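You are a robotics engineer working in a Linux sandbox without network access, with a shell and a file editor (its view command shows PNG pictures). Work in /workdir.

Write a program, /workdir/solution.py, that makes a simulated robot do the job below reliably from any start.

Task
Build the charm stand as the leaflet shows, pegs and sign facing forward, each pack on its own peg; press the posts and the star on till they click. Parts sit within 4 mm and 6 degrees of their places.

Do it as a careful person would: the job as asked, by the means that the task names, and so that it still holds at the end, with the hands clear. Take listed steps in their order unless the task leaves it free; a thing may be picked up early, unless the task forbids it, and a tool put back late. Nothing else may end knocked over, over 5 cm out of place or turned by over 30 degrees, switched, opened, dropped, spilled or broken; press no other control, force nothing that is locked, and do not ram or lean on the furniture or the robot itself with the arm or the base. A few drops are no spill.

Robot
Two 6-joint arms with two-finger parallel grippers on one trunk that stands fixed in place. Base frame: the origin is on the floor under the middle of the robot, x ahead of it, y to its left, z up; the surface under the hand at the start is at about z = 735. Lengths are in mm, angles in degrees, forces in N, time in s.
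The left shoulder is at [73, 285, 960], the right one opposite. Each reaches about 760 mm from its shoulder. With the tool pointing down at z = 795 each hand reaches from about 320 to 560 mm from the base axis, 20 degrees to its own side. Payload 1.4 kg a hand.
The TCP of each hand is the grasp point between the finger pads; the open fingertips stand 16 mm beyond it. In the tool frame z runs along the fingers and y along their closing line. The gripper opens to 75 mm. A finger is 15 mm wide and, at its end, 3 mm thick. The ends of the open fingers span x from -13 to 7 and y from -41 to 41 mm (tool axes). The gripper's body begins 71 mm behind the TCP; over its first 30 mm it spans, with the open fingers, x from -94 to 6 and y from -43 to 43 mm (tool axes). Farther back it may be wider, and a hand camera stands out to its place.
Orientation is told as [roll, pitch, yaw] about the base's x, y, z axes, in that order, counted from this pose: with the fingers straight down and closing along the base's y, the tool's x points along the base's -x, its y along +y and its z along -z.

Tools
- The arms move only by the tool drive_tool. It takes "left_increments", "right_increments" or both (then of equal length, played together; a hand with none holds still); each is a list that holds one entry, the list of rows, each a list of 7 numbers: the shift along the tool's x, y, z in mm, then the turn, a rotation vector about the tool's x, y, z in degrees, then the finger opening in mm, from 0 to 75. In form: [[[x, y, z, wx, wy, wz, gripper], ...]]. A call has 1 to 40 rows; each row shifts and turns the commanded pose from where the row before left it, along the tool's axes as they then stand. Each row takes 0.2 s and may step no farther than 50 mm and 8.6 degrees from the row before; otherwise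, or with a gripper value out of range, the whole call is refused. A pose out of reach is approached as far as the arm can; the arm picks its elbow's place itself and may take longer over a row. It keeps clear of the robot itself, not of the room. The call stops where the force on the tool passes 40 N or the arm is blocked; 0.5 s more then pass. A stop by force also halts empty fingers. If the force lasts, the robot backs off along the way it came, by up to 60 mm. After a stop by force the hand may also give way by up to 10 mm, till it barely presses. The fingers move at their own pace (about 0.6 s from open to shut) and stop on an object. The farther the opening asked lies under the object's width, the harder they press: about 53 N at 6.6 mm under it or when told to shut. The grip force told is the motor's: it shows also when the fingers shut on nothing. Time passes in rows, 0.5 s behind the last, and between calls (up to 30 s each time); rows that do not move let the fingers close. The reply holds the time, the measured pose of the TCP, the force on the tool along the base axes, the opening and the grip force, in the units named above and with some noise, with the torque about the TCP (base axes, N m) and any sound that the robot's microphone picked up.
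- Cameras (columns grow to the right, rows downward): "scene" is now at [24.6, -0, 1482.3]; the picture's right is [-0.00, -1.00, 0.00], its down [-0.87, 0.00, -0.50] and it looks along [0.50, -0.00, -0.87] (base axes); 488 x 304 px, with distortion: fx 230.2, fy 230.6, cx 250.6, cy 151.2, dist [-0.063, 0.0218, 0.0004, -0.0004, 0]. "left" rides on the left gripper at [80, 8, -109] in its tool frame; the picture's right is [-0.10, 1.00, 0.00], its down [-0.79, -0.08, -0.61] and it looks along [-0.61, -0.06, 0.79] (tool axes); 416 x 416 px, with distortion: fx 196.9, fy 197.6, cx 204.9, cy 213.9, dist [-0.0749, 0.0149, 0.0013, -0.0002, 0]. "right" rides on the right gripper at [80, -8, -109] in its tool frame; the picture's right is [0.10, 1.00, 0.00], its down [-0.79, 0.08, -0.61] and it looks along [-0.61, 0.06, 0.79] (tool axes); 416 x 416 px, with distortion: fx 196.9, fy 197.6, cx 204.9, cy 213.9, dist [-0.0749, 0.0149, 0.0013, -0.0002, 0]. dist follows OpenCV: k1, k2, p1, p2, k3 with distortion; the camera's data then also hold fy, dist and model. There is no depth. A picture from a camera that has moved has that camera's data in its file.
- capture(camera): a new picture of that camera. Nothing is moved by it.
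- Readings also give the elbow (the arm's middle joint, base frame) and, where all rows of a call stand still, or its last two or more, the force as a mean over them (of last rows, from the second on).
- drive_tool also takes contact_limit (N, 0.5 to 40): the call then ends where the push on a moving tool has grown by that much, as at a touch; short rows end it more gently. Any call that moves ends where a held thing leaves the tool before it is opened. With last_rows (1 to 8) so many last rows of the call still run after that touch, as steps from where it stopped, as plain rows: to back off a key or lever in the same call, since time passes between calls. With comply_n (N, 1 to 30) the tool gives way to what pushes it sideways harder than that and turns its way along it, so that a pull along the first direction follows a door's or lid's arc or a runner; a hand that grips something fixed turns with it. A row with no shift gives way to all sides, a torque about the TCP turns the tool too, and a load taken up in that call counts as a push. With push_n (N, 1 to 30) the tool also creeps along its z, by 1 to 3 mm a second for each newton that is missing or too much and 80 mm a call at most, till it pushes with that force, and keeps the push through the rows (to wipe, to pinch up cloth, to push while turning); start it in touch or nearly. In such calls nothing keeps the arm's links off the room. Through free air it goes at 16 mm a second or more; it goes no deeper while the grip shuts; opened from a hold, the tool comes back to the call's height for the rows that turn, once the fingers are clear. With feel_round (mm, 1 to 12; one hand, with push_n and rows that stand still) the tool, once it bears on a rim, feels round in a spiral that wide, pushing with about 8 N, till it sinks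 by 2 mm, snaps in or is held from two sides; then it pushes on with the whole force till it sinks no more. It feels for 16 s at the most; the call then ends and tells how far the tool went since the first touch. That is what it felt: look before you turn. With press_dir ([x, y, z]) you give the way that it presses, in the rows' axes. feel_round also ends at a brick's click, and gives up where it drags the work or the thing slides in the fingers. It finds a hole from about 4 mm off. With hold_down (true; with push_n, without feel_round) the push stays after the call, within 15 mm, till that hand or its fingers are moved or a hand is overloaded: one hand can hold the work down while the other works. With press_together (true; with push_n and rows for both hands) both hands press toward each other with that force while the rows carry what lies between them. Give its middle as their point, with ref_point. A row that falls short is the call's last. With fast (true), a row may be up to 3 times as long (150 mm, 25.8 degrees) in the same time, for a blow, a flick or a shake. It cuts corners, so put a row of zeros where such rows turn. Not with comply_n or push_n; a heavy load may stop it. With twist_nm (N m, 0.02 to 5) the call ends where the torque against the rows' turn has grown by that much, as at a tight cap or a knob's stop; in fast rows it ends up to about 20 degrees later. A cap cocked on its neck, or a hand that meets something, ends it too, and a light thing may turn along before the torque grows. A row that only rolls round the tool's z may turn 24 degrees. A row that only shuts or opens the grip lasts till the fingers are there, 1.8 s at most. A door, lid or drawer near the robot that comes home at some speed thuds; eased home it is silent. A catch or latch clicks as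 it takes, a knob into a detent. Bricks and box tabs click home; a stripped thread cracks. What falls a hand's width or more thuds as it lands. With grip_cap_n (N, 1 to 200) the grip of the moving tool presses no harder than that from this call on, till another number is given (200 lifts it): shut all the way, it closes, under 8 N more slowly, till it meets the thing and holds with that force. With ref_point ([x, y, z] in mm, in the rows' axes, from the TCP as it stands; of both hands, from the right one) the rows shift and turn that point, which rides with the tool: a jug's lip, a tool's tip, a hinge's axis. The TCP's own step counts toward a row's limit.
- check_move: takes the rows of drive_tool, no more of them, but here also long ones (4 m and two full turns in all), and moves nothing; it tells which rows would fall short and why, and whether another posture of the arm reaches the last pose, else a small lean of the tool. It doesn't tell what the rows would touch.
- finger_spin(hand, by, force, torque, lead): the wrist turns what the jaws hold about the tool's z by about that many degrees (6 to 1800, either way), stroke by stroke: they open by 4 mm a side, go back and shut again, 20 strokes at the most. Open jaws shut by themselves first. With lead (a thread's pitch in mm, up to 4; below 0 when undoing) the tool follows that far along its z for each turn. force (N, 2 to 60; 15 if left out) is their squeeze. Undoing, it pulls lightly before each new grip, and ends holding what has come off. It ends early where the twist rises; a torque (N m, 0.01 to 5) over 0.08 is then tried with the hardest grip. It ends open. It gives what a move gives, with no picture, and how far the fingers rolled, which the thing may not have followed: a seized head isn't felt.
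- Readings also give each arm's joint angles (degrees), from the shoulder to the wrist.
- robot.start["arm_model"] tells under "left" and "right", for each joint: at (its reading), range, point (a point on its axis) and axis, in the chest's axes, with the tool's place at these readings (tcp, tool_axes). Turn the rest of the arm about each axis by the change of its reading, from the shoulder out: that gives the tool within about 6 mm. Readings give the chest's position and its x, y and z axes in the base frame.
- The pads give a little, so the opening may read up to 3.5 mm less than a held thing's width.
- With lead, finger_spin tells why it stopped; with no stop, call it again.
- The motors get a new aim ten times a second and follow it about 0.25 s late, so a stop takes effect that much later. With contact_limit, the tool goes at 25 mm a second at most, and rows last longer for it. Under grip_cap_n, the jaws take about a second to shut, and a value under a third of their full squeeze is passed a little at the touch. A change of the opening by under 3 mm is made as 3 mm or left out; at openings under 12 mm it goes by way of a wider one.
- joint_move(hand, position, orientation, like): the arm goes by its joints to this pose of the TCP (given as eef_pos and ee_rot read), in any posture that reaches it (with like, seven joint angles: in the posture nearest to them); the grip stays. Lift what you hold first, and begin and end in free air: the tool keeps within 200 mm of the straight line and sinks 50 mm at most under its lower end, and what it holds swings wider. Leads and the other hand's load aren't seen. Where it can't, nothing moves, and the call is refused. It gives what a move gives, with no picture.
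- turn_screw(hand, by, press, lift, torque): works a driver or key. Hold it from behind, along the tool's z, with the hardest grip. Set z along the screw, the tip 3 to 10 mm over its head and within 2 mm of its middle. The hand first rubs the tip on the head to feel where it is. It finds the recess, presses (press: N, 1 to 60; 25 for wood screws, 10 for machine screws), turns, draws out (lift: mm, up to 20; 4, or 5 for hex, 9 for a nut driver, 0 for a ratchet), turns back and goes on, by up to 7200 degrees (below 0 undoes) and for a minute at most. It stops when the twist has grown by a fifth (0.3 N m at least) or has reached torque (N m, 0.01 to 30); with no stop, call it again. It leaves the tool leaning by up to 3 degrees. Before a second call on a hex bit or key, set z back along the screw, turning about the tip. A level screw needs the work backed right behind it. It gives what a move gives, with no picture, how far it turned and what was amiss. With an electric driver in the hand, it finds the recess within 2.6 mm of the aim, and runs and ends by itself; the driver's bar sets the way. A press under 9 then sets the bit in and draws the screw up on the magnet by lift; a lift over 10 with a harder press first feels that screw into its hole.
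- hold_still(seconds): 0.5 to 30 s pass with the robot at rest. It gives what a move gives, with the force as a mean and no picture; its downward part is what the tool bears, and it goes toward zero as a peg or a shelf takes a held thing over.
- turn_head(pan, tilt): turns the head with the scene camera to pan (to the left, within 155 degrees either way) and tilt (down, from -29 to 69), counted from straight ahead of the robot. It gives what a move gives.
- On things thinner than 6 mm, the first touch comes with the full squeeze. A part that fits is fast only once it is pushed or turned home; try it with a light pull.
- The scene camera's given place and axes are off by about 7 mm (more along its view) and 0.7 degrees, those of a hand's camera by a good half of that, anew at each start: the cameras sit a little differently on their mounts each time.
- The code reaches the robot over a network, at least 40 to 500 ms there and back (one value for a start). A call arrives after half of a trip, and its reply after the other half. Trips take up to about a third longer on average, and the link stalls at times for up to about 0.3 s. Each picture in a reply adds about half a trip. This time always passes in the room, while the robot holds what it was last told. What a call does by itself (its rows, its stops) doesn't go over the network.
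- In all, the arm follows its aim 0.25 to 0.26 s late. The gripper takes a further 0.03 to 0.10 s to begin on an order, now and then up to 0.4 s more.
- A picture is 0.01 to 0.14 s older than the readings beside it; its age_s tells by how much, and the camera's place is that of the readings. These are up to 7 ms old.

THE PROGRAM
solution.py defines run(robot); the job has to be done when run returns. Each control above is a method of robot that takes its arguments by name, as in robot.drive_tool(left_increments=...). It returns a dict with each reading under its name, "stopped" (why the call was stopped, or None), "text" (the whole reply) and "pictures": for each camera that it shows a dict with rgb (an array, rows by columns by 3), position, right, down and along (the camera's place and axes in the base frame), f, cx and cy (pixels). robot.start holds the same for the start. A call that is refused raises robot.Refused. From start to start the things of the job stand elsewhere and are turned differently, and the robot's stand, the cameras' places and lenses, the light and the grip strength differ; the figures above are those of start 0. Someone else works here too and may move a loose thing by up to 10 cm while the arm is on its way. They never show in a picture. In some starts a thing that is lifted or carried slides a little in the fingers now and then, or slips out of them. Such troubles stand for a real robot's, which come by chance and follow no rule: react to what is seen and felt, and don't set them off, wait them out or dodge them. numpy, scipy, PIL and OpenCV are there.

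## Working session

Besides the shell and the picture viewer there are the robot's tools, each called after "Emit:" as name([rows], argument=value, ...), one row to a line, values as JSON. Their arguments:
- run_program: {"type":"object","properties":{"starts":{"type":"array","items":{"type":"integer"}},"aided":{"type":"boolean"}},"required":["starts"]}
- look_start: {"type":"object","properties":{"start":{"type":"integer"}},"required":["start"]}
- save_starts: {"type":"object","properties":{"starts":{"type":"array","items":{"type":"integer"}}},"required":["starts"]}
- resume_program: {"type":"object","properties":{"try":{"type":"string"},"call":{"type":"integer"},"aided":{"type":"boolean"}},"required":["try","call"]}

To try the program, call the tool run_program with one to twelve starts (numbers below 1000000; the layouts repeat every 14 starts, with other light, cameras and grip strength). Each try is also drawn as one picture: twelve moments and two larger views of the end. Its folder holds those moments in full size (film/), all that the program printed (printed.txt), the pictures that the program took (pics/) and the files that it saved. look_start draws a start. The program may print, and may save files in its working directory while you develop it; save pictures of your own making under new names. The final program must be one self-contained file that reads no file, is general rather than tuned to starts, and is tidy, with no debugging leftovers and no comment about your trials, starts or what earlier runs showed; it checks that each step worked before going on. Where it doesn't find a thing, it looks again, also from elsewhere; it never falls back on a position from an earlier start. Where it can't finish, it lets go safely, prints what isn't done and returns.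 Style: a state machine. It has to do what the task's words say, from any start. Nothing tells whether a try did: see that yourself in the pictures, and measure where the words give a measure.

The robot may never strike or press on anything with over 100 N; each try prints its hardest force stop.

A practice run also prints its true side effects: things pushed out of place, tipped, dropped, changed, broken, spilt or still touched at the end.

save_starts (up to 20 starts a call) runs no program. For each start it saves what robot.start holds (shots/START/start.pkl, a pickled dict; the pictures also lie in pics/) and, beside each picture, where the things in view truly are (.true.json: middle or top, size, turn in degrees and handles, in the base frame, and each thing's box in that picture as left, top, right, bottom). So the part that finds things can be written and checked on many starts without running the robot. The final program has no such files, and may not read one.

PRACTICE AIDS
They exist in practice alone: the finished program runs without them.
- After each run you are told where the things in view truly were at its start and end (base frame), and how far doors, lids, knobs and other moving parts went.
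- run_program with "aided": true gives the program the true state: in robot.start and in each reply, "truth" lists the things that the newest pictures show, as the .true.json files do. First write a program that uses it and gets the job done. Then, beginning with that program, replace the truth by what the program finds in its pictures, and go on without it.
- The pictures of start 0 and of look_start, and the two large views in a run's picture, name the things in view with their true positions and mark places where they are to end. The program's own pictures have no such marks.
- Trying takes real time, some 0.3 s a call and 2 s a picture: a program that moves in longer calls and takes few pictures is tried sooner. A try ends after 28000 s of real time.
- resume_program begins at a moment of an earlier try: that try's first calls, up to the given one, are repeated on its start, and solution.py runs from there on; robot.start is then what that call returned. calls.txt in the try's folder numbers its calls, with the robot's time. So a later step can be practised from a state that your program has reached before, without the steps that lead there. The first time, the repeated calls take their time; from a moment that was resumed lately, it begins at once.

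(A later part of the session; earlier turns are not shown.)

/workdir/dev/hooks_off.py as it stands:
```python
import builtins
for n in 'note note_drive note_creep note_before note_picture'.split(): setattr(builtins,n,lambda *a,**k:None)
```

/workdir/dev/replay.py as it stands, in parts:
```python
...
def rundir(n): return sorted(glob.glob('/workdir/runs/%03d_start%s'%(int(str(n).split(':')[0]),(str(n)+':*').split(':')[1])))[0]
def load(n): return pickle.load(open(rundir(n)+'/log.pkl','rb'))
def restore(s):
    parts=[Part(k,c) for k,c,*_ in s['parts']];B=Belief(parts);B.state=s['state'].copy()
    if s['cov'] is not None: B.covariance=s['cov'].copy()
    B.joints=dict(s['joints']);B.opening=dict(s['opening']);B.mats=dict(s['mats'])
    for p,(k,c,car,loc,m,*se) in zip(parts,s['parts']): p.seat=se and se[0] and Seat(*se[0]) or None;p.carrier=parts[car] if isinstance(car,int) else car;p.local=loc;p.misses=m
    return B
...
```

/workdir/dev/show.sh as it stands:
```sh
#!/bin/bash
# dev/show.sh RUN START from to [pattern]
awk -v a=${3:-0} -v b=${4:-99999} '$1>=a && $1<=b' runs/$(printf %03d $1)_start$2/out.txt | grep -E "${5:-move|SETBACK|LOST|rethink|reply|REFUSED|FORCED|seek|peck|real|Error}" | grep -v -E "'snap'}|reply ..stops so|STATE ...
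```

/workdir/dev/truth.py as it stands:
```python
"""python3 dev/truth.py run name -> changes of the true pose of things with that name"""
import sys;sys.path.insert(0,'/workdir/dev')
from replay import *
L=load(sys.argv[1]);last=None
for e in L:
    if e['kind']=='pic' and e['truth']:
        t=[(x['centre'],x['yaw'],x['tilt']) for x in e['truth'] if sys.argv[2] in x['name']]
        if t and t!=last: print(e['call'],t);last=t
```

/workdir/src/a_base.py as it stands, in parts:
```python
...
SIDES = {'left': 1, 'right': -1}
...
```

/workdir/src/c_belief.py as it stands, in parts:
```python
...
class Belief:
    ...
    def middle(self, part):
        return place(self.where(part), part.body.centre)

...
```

```bash
cd /workdir && W=170 dev/show.sh 20 3 0 99999 | head -80
```

```text
6 seek foot (0.92 1.00 1.00) [422.2 3.8 735 ]/0
6 seek leaflet (0.88 0.91 1.00) [678.2 -35.9 735 ]/10
6 seek sign (0.87 0.84 1.00) [590.8 215.1 735 ]/6
6 seek rail (0.85 1.00 1.00) [308 261.7 735 ]/-13
6 seek rail (0.81 1.00 1.00) [455.5 283 735 ]/-8
6 seek red pack (0.81 0.84 1.00) [592.6 -178.2 735 ]/11
6 seek yellow pack (0.88 0.91 1.00) [299 -204.6 735 ]/10
6 seek blue pack (0.73 0.89 1.00) [529.9 -339.9 735 ]/19
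6 seek pink pack (0.79 1.00 1.00) [329 -283.4 735 ]/-29
6 seek purple pack (0.70 1.00 1.00) [436.1 -296.9 735 ]/2
6 seek green pack (0.76 0.99 1.00) [386 -324 735]/12
6 seek post (0.82 0.97 1.00) [564.6 -266.2 735 ]/-7
6 seek post (0.80 0.98 1.00) [566.6 -321.5 735 ]/-15
6 seek post (0.80 0.98 1.00) [523.2 -188.7 735 ]/-1
6 seek post (0.74 0.98 0.97) [562 -395.4 735 ]/0
6 seek star (0.82 0.90 1.00) [576.6 0.4 735 ]/60
23 move star None <R w32.4 at[581 -4 761] p45 y24 c1.0> <R w32.4 at[549 -90 761] p45 y0 c1.0>
39 reply {'heard': 'thud'}
39 FORCED DROP [542.6 -57.5 852.1]
41 SETBACK forced drop
41 LOST star
44 seek star (0.76 0.99 1.00) [532.4 -22.4 744.9]/-57
46 seek star (0.93 1.00 1.00) [535.6 -26.9 747.6]/-155
46 move star None <R w32.4 at[507 -40 755] p28 y24 c3.5> <R w32.4 at[555 -76 755] p27 y89 c4.3>
69 move post post0@112 <R w22 at[563 -270 780] p29 y-10 c0.2> <R w22 at[444 109 798] p30 y90 c1.1>
89 peck 0 -5.45 -0.20 [-0.2 0.3 8.6]
100 move post post0@-112 <R w22 at[521 -194 780] p22 y-2 c0.1> <R w22 at[447 -114 799] p22 y90 c0.2>
118 peck 0 -3.54 0.90 [0.4 0.1 10.5]
130 move rail rail0@0 <R w22 at[300 222 755] p29 y77 c0.0> <R w22 at[445 -36 839] p29 y90 c0.3>
151 peck 0 -3.92 -0.50 [0.6 0.4 24.6 0.6 0.4 23.6]
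161 move blue pack pack0@-66 <R w40 at[522 -346 758] p44 y11 c0.3> <R w40 at[409 -64 793] p45 y0 c0.3>
194 move red pack pack0@66 <R w40 at[591 -183 758] p44 y6 c0.3> <R w40 at[408 68 793] p45 y0 c0.3>
203 reply {'heard': 'thud'}
203 FORCED DROP [368.7 69.4 894.9]
205 SETBACK forced drop
205 LOST red pack
208 seek red pack None None
210 seek red pack (0.59 0.60 0.38) [444.9 -7.8 755 ]/140
210 move yellow pack None <R w40 at[296 -210 761] p7 y8 c0.9> <R w40 at[283 -177 762] p7 y-59 c0.9>
222 FORCED DROP [283.5 -178.7 790.8]
224 SETBACK forced drop
225 rethink yellow pack None <R w40 at[286 -176 776] p-2 y58 c0.9>
239 reply {'stopped': 'stopped (R hand): the force on the tool passed its limit at 47 N (the readings are from after the stop); ', 'stops so far': '1, the hardest at 47 N
239 SETBACK the R arm was stopped: stopped (R hand): the force on the tool passed its limit at 47 N (the readings are from after the stop); 
241 rethink yellow pack None <R w40 at[288 -140 784] p-1 y-62 c0.9>
255 move yellow pack pack0@0 <L w40 at[286 -130 759] p37 y-61 c0.1> <L w40 at[409 2 794] p37 y0 c2.1>
279 move yellow pack pack0@0 <R w40 at[411 2 800] p45 y1 c2.1> <R w40 at[408 2 802] p45 y0 c1.6>
324 move rail None <L w22 at[454 255 755] p29 y-97 c0.0> <L w22 at[438 324 755] p29 y-49 c0.0>
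335 FORCED DROP [436.8 321.9 881.6]
337 SETBACK forced drop
337 LOST rail
340 seek rail (0.83 1.00 1.00) [442.6 317.8 735 ]/15
342 seek rail (0.90 1.00 1.00) [441.7 317.7 749 ]/0
342 move rail None <L w4.6 at[408 309 753] p45 y15 c6.0> <L w4.6 at[392 342 781] p-45 y-60 c6.0>
346 seek rail (0.92 1.00 0.78) [373 359.9 735 ]/16
346 move star None <R w32.4 at[557 -78 752] p-35 y-87 c2.8> <R w32.4 at[555 -124 753] p-35 y-90 c3.7>
349 seek red pack None None
349 LOST red pack
351 seek red pack None None
353 seek red pack None None
356 seek red pack None None
358 seek red pack None None
361 seek red pack None None
364 seek red pack None None
367 seek red pack None None
370 seek red pack None None
372 seek red pack None None
375 seek red pack None None
378 seek yellow pack None None
378 LOST yellow pack
378 seek red pack None None
381 seek red pack None None
381 seek yellow pack None None
382 real 858.72 cpu 133.32
```

```bash
cd /workdir && ls runs/019_start2 runs/019_start2/film | head -40; cat runs/019_start2/printed.txt; du -sh runs; df -h . | tail -1; python3 - <<'E'
import sys;sys.path.insert(0,'dev')
from replay import *
L=[e for e in load('19:2') if e['kind']=='pic']
print(len(L)); 
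for t in L[-1]['truth'][:30]: print({k:v for k,v in t.items() if k not in('box','boxes','size')})
E
```

```text
runs/019_start2:
calls.txt
film
film.png
log.pkl
out.txt
pics
printed.txt
solution.py

runs/019_start2/film:
00_0s.png
01_40s.png
02_91s.png
03_128s.png
04_180s.png
05_284s.png
06_392s.png
07_600s.png
08_703s.png
09_823s.png
10_1016s.png
11_1140s.png
The stand is built.
1.4G	runs
/dev/vda        252G  3.0G   79G   4% /
144
{'name': 'peg rail', 'centre': [435.0, 0.0, 906.0], 'yaw': -90.0, 'tilt': 0, 'foot_top_z': [899.0, 913.0]}
{'name': 'red bear pack', 'centre': [424.0, 66.0, 802.0], 'yaw': -90.0, 'tilt': 1, 'foot_top_z': [769.0, 835.0]}
{'name': 'yellow bear pack', 'centre': [425.0, 0.0, 802.0], 'yaw': -90.0, 'tilt': 1, 'foot_top_z': [769.0, 835.0]}
{'name': 'blue bear pack', 'centre': [425.0, -66.0, 802.0], 'yaw': -90.0, 'tilt': 1, 'foot_top_z': [769.0, 835.0]}
{'name': 'peg rail', 'centre': [434.0, 0.0, 826.0], 'yaw': -90.0, 'tilt': 1, 'foot_top_z': [819.0, 833.0]}
{'name': 'pink heart pack', 'centre': [425.0, 66.0, 882.0], 'yaw': -90.0, 'tilt': 0, 'foot_top_z': [849.0, 915.0]}
{'name': 'purple heart pack', 'centre': [423.0, 0.0, 882.0], 'yaw': -90.0, 'tilt': 0, 'foot_top_z': [849.0, 915.0]}
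{'name': 'green heart pack', 'centre': [424.0, -66.0, 882.0], 'yaw': -90.0, 'tilt': 0, 'foot_top_z': [849.0, 915.0]}
{'name': 'header sign', 'centre': [455.0, 0.0, 935.0], 'yaw': -90.0, 'tilt': 0, 'foot_top_z': [913.0, 957.0]}
{'name': 'square post', 'centre': [455.0, 112.0, 800.0], 'yaw': 1.0, 'tilt': 0, 'foot_top_z': [753.0, 847.0]}
{'name': 'square post', 'centre': [455.0, -112.0, 800.0], 'yaw': -90.0, 'tilt': 0, 'foot_top_z': [753.0, 847.0]}
{'name': 'square post', 'centre': [455.0, 112.0, 880.0], 'yaw': 1.0, 'tilt': 0, 'foot_top_z': [833.0, 927.0]}
{'name': 'square post', 'centre': [455.0, -112.0, 880.0], 'yaw': 1.0, 'tilt': 0, 'foot_top_z': [833.0, 927.0]}
{'name': 'star topper', 'centre': [455.0, 0.0, 969.0], 'yaw': 91.0, 'tilt': 0, 'foot_top_z': [949.0, 988.0]}
{'name': 'stand foot', 'centre': [433.0, 0.0, 751.0], 'yaw': -90.0, 'tilt': 0, 'foot_top_z': [735.0, 767.0]}
{'name': 'leaflet', 'centre': [738.0, -1.0, 868.0], 'yaw': -86.0, 'tilt': 0, 'foot_top_z': [735.0, 1000.0]}
```

```bash
cd /workdir && for r in 019_start1 019_start2 019_start5 018_start0 018_start3; do echo $r; grep -B1 "STATE grasp" runs/$r/out.txt | grep pic | grep -oE "\*[a-z]+:[0-9/]+" | tr '\n' ' '; echo; done; grep -h sits runs/019_start[25]/out.txt | awk '{$1="";$2="";print}' | sed -E 's/\[ +/[/g; s/  +/ /g' | head -42 | cut -c1-70 | paste - -
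```

```text
019_start1
*post:91/100/100 *post:83/100/100 *rail:95/100/97 *blue:96/99/100 *red:94/97/100 *yell:87/99/100 *yell:94/96/100 *post:88/100/100 *post:90/100/100 *rail:94/100/97 *purp:96/100/100 *gree:96/99/100 *pink:86/99/100 *pink:91/100/100 
019_start2
*post:88/100/89 *post:89/100/100 *rail:96/100/72 *blue:92/99/100 *yell:92/99/100 *yell:96/99/100 *red:91/99/86 *red:93/99/100 *post:89/100/100 *post:87/100/100 *rail:95/100/70 *purp:92/100/100 *pink:91/100/100 *gree:95/100/100 *sign:98/93/71 *star:82/99/100 *star:89/98/100 
019_start5
*post:91/100/100 *post:86/100/100 *rail:94/100/97 *yell:91/94/100 *red:92/95/100 *blue:94/99/100 *post:85/100/100 *post:89/100/100 *rail:88/100/69 *rail:94/100/97 *pink:90/100/100 *gree:94/99/100 *purp:96/100/100 *sign:97/90/100 *star:84/99/100 
018_start0

018_start3

 sits post 0.65 [0. 0. 0.6] [-0.1 0. 0. ]	 sits post 0.47 [-0.3 -0.2 0.3] [-0.2 0.1 -0. ]
 sits rail 0.84 [-0.1 0.3 0.4] [-0.2 -0.9 -0. ]	 sits blue pack 0.68 [-0.6 -0. -0.4] [-0.5 0.3 -0.1]
 sits yellow pack 1.54 [0.5 -0.9 -1.2] [-0.7 -1.5 0.3]	 sits red pack 2.01 [-0.5 -0.2 -1.9] [-0.3 0. 0.1]
 sits post 0.88 [-0.3 0.2 0.8] [-0.1 -0. 0. ]	 sits post 0.99 [0.1 0.3 0.9] [-0.2 0. -0. ]
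 sits rail 0.72 [0.2 0. 0.3] [-0.2 -0.5 -0.1]	 sits purple pack 1.22 [-0.8 0.4 -0.9] [-0.2 0.2 0.1]
 sits pink pack 1.23 [1. 0.2 -1. ] [-0.3 -1.7 0. ]	 sits green pack 1.91 [-0.5 -0.3 -1. ] [-0.4 -1.2 0.4]
 sits sign 2.04 [-0.7 -0.3 1.4] [-0.1 -0.6 -0.3]	 sits star 1.39 [-0.5 0.3 1.2] [-0. -0.2 0.2]
 sits sign 1.24 [-0.3 0.2 1. ] [-0. -0.3 -0.1]	 sits rail 1.47 [0.3 0.4 1.2] [-0.1 -2.4 -0. ]
 sits rail 0.91 [0.5 0.6 0.3] [0. -2.6 0. ]	 sits red pack 1.25 [-0.7 0.1 -1. ] [-0.1 0.1 -0.1]
 sits yellow pack 0.98 [-0. -0.1 -1. ] [-0.2 0.1 0. ]	 sits blue pack 0.82 [0.2 -0.1 -0.8] [-0. -0.2 0.3]
 sits pink pack 0.54 [0.3 0.4 -0.1] [-0.1 -0.1 -0.3]	 sits purple pack 1.82 [-1.9 0.3 -0.1] [-0. 0.2 0.2]
 sits green pack 0.95 [-1.1 0.3 -0.4] [0.1 0.4 0.3]	 sits post 0.22 [-0.1 0.1 0.1] [-0. -0. 0.1]
 sits post 0.30 [-0.1 -0.2 0.2] [-0. -0.1 -0.1]	 sits post 0.49 [0. -0.2 0.4] [-0.1 0. 0.1]
 sits post 0.54 [-0. 0.2 0.4] [-0.1 -0.1 0.1]	 sits star 1.20 [-0.4 0.3 1.1] [-0. -0.2 0.1]
 sits post 0.22 [-0.1 0.1 0.1] [-0. -0. 0.1]	 sits post 0.30 [-0.1 -0.2 0.2] [-0. -0.1 -0.1]
 sits rail 0.91 [0.5 0.6 0.3] [0. -2.6 0. ]	 sits red pack 1.25 [-0.7 0.1 -1. ] [-0.1 0.1 -0.1]
 sits yellow pack 0.98 [-0. -0.1 -1. ] [-0.2 0.1 0. ]	 sits blue pack 0.82 [0.2 -0.1 -0.8] [-0. -0.2 0.3]
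 sits post 0.54 [-0. 0.2 0.4] [-0.1 -0.1 0.1]	 sits post 0.49 [0. -0.2 0.4] [-0.1 0. 0.1]
 sits rail 1.47 [0.3 0.4 1.2] [-0.1 -2.4 -0. ]	 sits pink pack 0.54 [0.3 0.4 -0.1] [-0.1 -0.1 -0.3]
 sits purple pack 1.82 [-1.9 0.3 -0.1] [-0. 0.2 0.2]	 sits green pack 0.95 [-1.1 0.3 -0.4] [0.1 0.4 0.3]
 sits sign 1.24 [-0.3 0.2 1. ] [-0. -0.3 -0.1]	 sits star 1.20 [-0.4 0.3 1.1] [-0. -0.2 0.1]
```

```bash
cd /workdir && W=170 dev/show.sh 20 4 0 99999 "seek red|DROP|LOST|move red" | head -20; python3 dev/truth.py 20:4 red | tail -4;python3 dev/truth.py 20:6 red | tail -4; python3 dev/truth.py 20:3 red | tail -3; python3 dev/replay.py 20:6 "[205,207,215,221,270,272]" 1.2 3 "(0,0,416,416)" raw
```

```text
6 seek red pack (0.71 0.66 1.00) [587.9 -201.6 735 ]/12
101 LOST blue pack
108 LOST blue pack
115 LOST blue pack
184 FORCED DROP [550 -336.4 888.9]
186 LOST blue pack
222 move red pack pack0@66 <R w40 at[581 -200 780] p29 y-1 c3.8> <R w40 at[422 66 814] p29 y0 c1.9>
236 FORCED DROP [504.5 -46.5 907.6]
238 LOST red pack
241 seek red pack (0.78 0.70 0.78) [535.1 -80 735 ]/-69
243 seek red pack (0.73 0.80 0.71) [519.8 -87.5 755 ]/113
264 seek red pack (0.73 0.64 0.65) [539.7 -80.7 735 ]/-65
288 move red pack pack0@66 <R w40 at[542 -84 770] p30 y116 c1.7> <R w40 at[425 65 804] p29 y0 c2.7>
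290 move red pack pack0@66 <R w40 at[544 -93 769] p37 y111 c1.1> <R w40 at[425 65 803] p37 y0 c1.8>
335 LOST red pack
339 seek red pack (0.71 0.70 1.00) [378.6 45.8 755 ]/180
341 seek red pack (0.88 0.93 1.00) [377.2 45.3 755 ]/179
318 [([369.0, 75.0, 792.0], -174.0, 89)]
321 [([368.0, 76.0, 793.0], -174.0, 89)]
322 [([368.0, 76.0, 793.0], -173.0, 89)]
339 [([372.0, 78.0, 755.0], -91.0, 90)]
6 [([554.0, -218.0, 768.0], -77.0, 0)]
205 [([391.0, 49.0, 762.0], 114.0, 90)]
6 [([605.0, -186.0, 768.0], -84.0, 0)]
208 [([465.0, 9.0, 787.0], -99.0, 9)]
279 [([460.0, 10.0, 786.0], -99.0, 0)]
```

View /workdir/tmp/a.png

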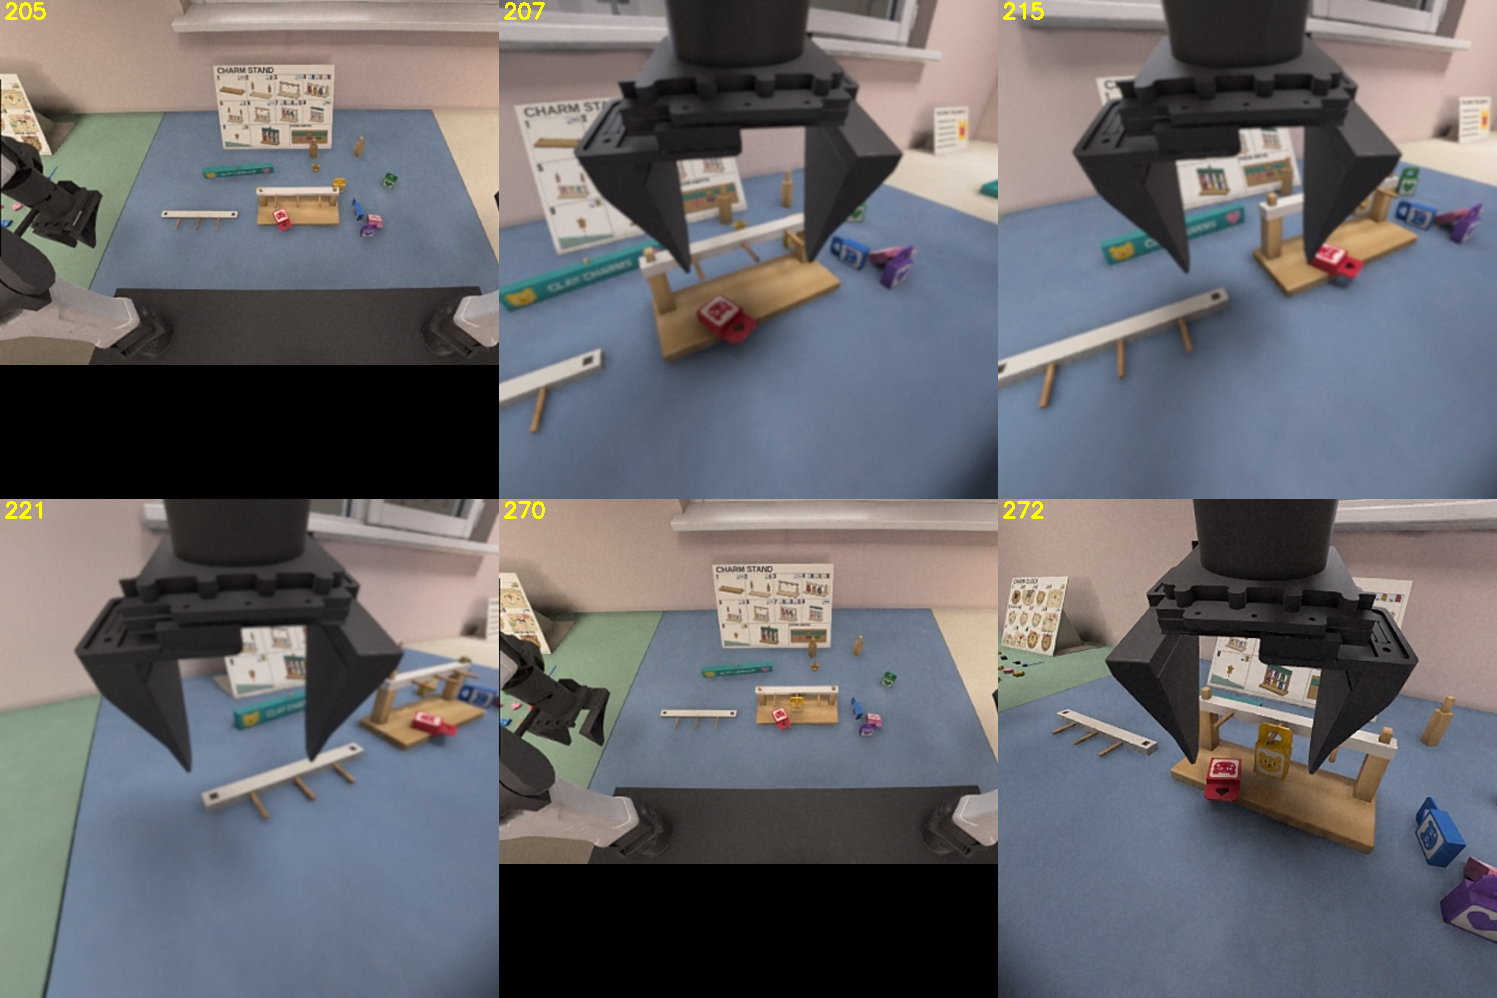

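```bash
cd /workdir && W=200 dev/show.sh 20 3 222 242 . | cut -c1-170; python3 dev/truth.py 20:3 yellow | sed -n 2,9p; W=190 dev/show.sh 20 6 350 999 "move|SETB|LOST|reply|seek.*\(|pic" | cut -c1-190 | head -30
```

```text
222 FORCED DROP [283.5 -178.7 790.8]
224 SETBACK forced drop
224 STATE recover
225 jump yellow pack [2.7 -2.6 -14.9] [-2.7 -10.3 1.6] 0.40 0.58
225 pic R *foot:93/100/8 *yell:57/81/85
225 rethink yellow pack None <R w40 at[286 -176 776] p-2 y58 c0.9>
225 STATE carry
227 pic R *foot:83/99/5 *yell:57/77/86
227 STATE set_down
227 run 26.11 [-1.6 0.8 0 ] [0.3 0.7 0.5] -0.80
228 run 12.91 [2.2 2.3 0 ] [0.6 -0.5 0.1] 14.40
229 run 10.89 [5.1 4.1 0 ] [1.4 -1.2 -0.1] 18.80
230 run 9.80 [4.9 4 0 ] [1.2 -1 -0 ] 21.20
231 run 9.55 [4.4 4.2 0 ] [1.1 -0.9 0 ] 23.10
232 run 9.50 [3.8 3.6 0 ] [1.2 -1 0 ] 24.00
233 run 9.44 [3.5 2.9 0 ] [1 -0.8 -0 ] 23.90
234 run 9.10 [3.3 2.8 0 ] [0.8 -0.4 0.1] 27.60
235 run 9.19 [2 2.7 0 ] [0.8 -0.5 0.3] 26.70
237 run 5.88 [2.1 2.2 0 ] [1.6 -1.7 0.2] 38.40
239 reply {'stopped': 'stopped (R hand): the force on the tool passed its limit at 47 N (the readings are from after the stop); ', 'stops so far': '1, the hardest at 47 N
239 SETBACK the R arm was stopped: stopped (R hand): the force on the tool passed its limit at 47 N (the readings are from after the stop); 
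239 STATE recover
241 jump yellow pack [-2.8 0.2 -7.6] [-0 1.3 0 ] 0.41 0.82
241 pic R *foot:79/1/5! *yell:81/93/86
241 rethink yellow pack None <R w40 at[288 -140 784] p-1 y-62 c0.9>
241 STATE carry
225 [([296.0, -185.0, 768.0], -128.0, 0)]
227 [([298.0, -176.0, 783.0], -13.0, 10)]
241 [([294.0, -181.0, 778.0], -31.0, 4)]
243 [([294.0, -142.0, 785.0], -151.0, 3)]
255 [([298.0, -135.0, 768.0], -152.0, 0)]
267 [([382.0, -1.0, 809.0], -91.0, 1)]
270 [([397.0, -1.0, 806.0], -89.0, 1)]
272 [([414.0, 0.0, 807.0], -88.0, 2)]
351 pic L foot:91/100/13
351 move red pack pack0@66 <L w40 at[372 33 775] p59 y37 c3.0> <L w40 at[415 73 811] p59 y0 c2.6>
353 pic L foot:92/91/31 *red:44/60/100
353 move red pack pack0@66 <R w40 at[368 38 775] p59 y45 c3.8> <R w40 at[415 73 811] p59 y0 c2.6>
356 pic R foot:91/99/19 *red:47/61/100
358 pic R foot:89/99/41 *red:32/7/100!
358 seek red pack (0.34 0.54 1.00) [318.6 -19.3 735 ]/-48
358 LOST red pack
360 pic scene *foot:78/94/100
360 seek red pack (0.52 0.93 1.00) [366.4 46.4 735 ]/30
362 pic L foot:89/88/74 pink:36/56/73!
362 seek red pack (0.40 0.99 1.00) [388.3 94.8 755 ]/-8
365 pic R foot:91/81/68
365 seek red pack (0.45 0.90 1.00) [360.8 35.8 735 ]/12
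367 pic R foot:90/79/63
370 pic L foot:85/92/66 pink:21/36/54!
370 seek red pack (0.50 0.83 0.80) [396.8 90.3 755 ]/-21
373 pic R foot:88/76/66
376 pic L foot:85/81/71
379 pic R foot:82/86/29
381 pic R foot:96/100/35
384 pic L foot:97/100/17
387 pic R foot:93/100/14
390 pic L foot:91/100/13
390 move blue pack None <R w18 at[450 -298 761] p-44 y-119 c1.8> <R w18 at[465 -276 767] p45 y90 c1.8>
393 pic R foot:93/50/14 *blue:76/99/100
395 pic R foot:97/100/34 *blue:91/97/100
404 reply {'stopped': 'stopped in row 1 (R hand): the force on the tool passed its limit at 40 N (the readings are from after the stop); ', 'stops so far': '1, the hardest at 40 N'}
404 SETBACK the R arm was stopped: stopped in row 1 (R hand): the force on the tool passed its limit at 40 N (the readings are from after the stop); 
408 pic scene *foot:78/94/100
```

```bash
cd /workdir && python3 dev/replay.py 20:3 "range(222,243)" 2 3 "(80,120,340,330)"
```

```text
(no output)
```

View /workdir/tmp/a.png

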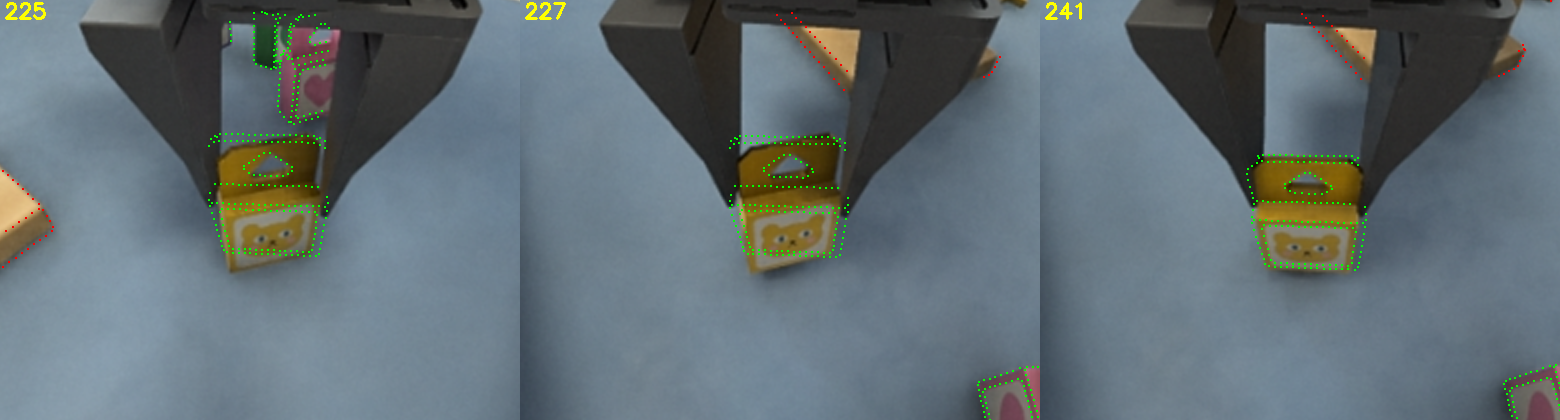

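```bash
cd /workdir && W=200 dev/show.sh 20 6 395 408 . | cut -c1-120; python3 - <<'E'
import sys;sys.path.insert(0,'dev')
from replay import *
import re
for run in ['19:1','19:2','19:5','20:8']:
    L={e['call']:e for e in load(run) if e['kind']=='drive'}
    st=None;base=None;res=[];mx=0;state=None
    for l in open(rundir(run)+'/out.txt'):
        w=l.split()
        if len(w)>2 and w[2]=='run' and int(w[0]) in L or len(w)>2 and w[2]=='run':
            c=max(k for k in L if k<=int(w[0]));e=L[c];f=np.array(e['reply'][e['hand']+'_wrist_force'])
            if base is None: base=f;c0=c
            mx=max(mx,np.linalg.norm(f-base))
        elif len(w)>2 and w[2] in('STATE','pic','line_up','peck'):
            if base is not None: res.append((round(mx,1),c0,state))
            base=None;mx=0
            if w[2]=='STATE': state=w[3]
    print(run,len(res),np.percentile([r[0] for r in res],[50,90]),sorted(res)[-5:])
E
for r in 019_start2 019_start5; do grep -A3 -E "STATE (carry|fit_on|hang)" runs/$r/out.txt | grep pic | grep -oE "\*[a-z]+:[0-9/]+" | grep -v foot | awk -F'[:/]' '{a[$1]=a[$1]" "$2} END{for(k in a)print k,a[k]}'; done
```

```text
395 jump pink pack [10.3 -2.4 0 ] [0 0 22.2] 0.23 0.34
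395 pic R foot:97/100/34 *blue:91/97/100
395 STATE grasp
395 run 52.93 [1.2 0.8 0.8] [0.5 -0.3 -0.3] 0.90
396 run 6.05 [0.2 0.3 0.2] [0.2 -0.1 0.1] 0.70
397 run 2.95 [0.1 0.1 0.1] [-0.1 -0.2 0.3] 11.00
399 run 2.48 [-0.2 -0.2 -0.2] [-0.2 -0.1 0.3] 15.00
401 run 2.19 [-0.4 -0.4 -0.3] [-0.3 -0.1 0.4] 19.10
403 run 1.73 [-0.3 -0.3 -0.3] [-0.3 -0.2 0.4] 26.20
404 reply {'stopped': 'stopped in row 1 (R hand): the force on the tool passed its limit at 40 N (the readings are from 
404 SETBACK the R arm was stopped: stopped in row 1 (R hand): the force on the tool passed its limit at 40 N (the readin
404 STATE recover
406 STATE survey
408 jump pink pack [15.5 4.8 -0.1] [-0 0 4.3] 0.10 0.37
408 pic scene *foot:78/94/100
408 seek red pack (0.51 0.93 1.00) [366.6 44.7 735 ]/17
408 STATE search
19:1 40 [2.05 3.67] [(np.float64(3.6), 46, 'fit_on'), (np.float64(4.3), 84, 'grasp'), (np.float64(4.6), 268, 'grasp'), (np.float64(8.1), 275, 'fit_on'), (np.float64(10.1), 351, 'fit_on')]
19:2 63 [2.   5.72] [(np.float64(7.7), 647, 'fit_on'), (np.float64(8.2), 685, 'fit_on'), (np.float64(8.3), 702, 'fit_on'), (np.float64(8.4), 598, 'fit_on'), (np.float64(9.0), 360, 'fit_on')]
19:5 43 [2.   5.38] [(np.float64(5.5), 336, 'fit_on'), (np.float64(5.6), 224, 'grasp'), (np.float64(6.0), 500, 'fit_on'), (np.float64(7.7), 230, 'fit_on'), (np.float64(9.4), 87, 'grasp')]
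20:8 52 [3.2 7.2] [(np.float64(7.4), 578, 'fit_on'), (np.float64(8.9), 544, 'fit_on'), (np.float64(9.4), 433, 'fit_on'), (np.float64(10.3), 370, 'fit_on'), (np.float64(12.3), 520, 'fit_on')]
*pink  88
*rail  92 95
*purp  96
*yell  94 95
*post  91 90 93 85
*sign  83
*blue  93
*star  76 91
*gree  94
*red  91 95
*pink  90
*rail  92 90 92
*purp  93
*yell  92
*post  87 81 94 91
*sign  99
*blue  96
*star  81
*gree  94
*red  95
```

```bash
cd /workdir && cat > tmp/s1.py <<'E'
import sys;sys.path.insert(0,'dev')
from replay import *
rows=[]
for run in sys.argv[1:]:
    for e in load(run):
        if e['kind']!='pic': continue
        B=restore(e['after']);d=e['data']
        eye=np.array(d['position'])
        for p,f in zip(B.parts,e['fits']):
            if f and p.local is not None and p.kind!='leaflet':
                rows.append((run,e['call'],e['camera']=='scene',p.kind,'held' if p.carrier in SIDES else 'seat' if p.seat else 'loose',np.linalg.norm(B.middle(p)-eye),*f,p.colour))
for sc,lo,hi in ((True,0,2000),(False,0,300),(False,300,450),(False,450,2000)):
  for state in ('loose','seat'):
    for kind in ('foot','post','rail','pack','sign','star'):
        r=[x for x in rows if x[2]==sc and lo<x[5]<hi and x[3]==kind and x[4]==state and x[8]>0.6]
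        if len(r)>2: print('scene' if sc else hi,state,kind,len(r),np.percentile([x[6] for x in r],[0,2,10,50]),np.percentile([x[7] for x in r],[0,2,10]),min(r,key=lambda x:x[6])[:2])
E
python3 tmp/s1.py 19:2 19:5
```

```text
scene loose post 8 [0.76 0.76 0.76 0.8 ] [0.85 0.87 0.93] ('19:5', 6)
scene loose rail 4 [0.79 0.79 0.8  0.82] [1. 1. 1.] ('19:2', 6)
scene loose pack 12 [0.63 0.64 0.68 0.72] [0.44 0.52 0.79] ('19:2', 6)
300 loose foot 34 [0.86 0.87 0.88 0.89] [0.88 0.89 0.92] ('19:2', 514)
300 loose post 54 [0.79 0.8  0.82 0.86] [0.94 0.95 1.  ] ('19:2', 247)
300 loose rail 17 [0.89 0.89 0.91 0.94] [1. 1. 1.] ('19:5', 311)
300 loose pack 158 [0.79 0.81 0.85 0.91] [0.85 0.9  0.95] ('19:2', 70)
300 loose sign 8 [0.95 0.96 0.96 0.98] [0.83 0.84 0.85] ('19:2', 108)
300 loose star 37 [0.48 0.5  0.53 0.83] [0.76 0.79 0.85] ('19:2', 76)
300 seat post 61 [0.75 0.76 0.8  0.87] [0.92 0.94 1.  ] ('19:5', 326)
300 seat rail 33 [0.77 0.77 0.79 0.84] [0.5 0.5 0.5] ('19:2', 581)
300 seat pack 264 [0.71 0.75 0.8  0.88] [0.65 0.81 0.88] ('19:2', 712)
300 seat sign 15 [0.98 0.98 0.98 0.98] [0.91 0.91 0.91] ('19:2', 644)
450 loose foot 44 [0.82 0.85 0.87 0.9 ] [0.73 0.78 0.92] ('19:5', 317)
450 loose post 56 [0.62 0.68 0.73 0.83] [0.83 0.9  0.94] ('19:5', 19)
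450 loose rail 35 [0.84 0.84 0.87 0.91] [1. 1. 1.] ('19:2', 34)
450 loose pack 67 [0.72 0.73 0.77 0.87] [0.79 0.81 0.89] ('19:2', 115)
450 loose sign 55 [0.91 0.91 0.92 0.95] [0.82 0.83 0.86] ('19:5', 169)
450 loose star 42 [0.51 0.54 0.61 0.8 ] [0.66 0.74 0.94] ('19:2', 70)
450 seat post 23 [0.74 0.74 0.78 0.81] [0.93 0.96 1.  ] ('19:2', 350)
450 seat rail 23 [0.56 0.57 0.59 0.78] [0.5 0.5 0.5] ('19:2', 712)
450 seat pack 73 [0.54 0.63 0.66 0.83] [0.36 0.7  0.82] ('19:5', 491)
450 seat sign 15 [0.71 0.72 0.76 0.89] [0.86 0.87 0.89] ('19:2', 712)
2000 loose foot 7 [0.83 0.84 0.85 0.88] [0.98 0.98 0.99] ('19:2', 21)
2000 loose post 31 [0.55 0.61 0.73 0.81] [0.84 0.89 1.  ] ('19:5', 193)
2000 loose rail 20 [0.73 0.73 0.74 0.81] [0.5  0.5  0.94] ('19:2', 19)
2000 loose pack 37 [0.46 0.55 0.59 0.76] [0.35 0.4  0.61] ('19:2', 361)
2000 loose sign 36 [0.8  0.8  0.82 0.87] [0.86 0.86 0.87] ('19:5', 21)
2000 loose star 13 [0.71 0.71 0.71 0.85] [0.77 0.78 0.8 ] ('19:2', 108)
2000 seat post 4 [0.7  0.7  0.7  0.77] [1. 1. 1.] ('19:5', 317)
```

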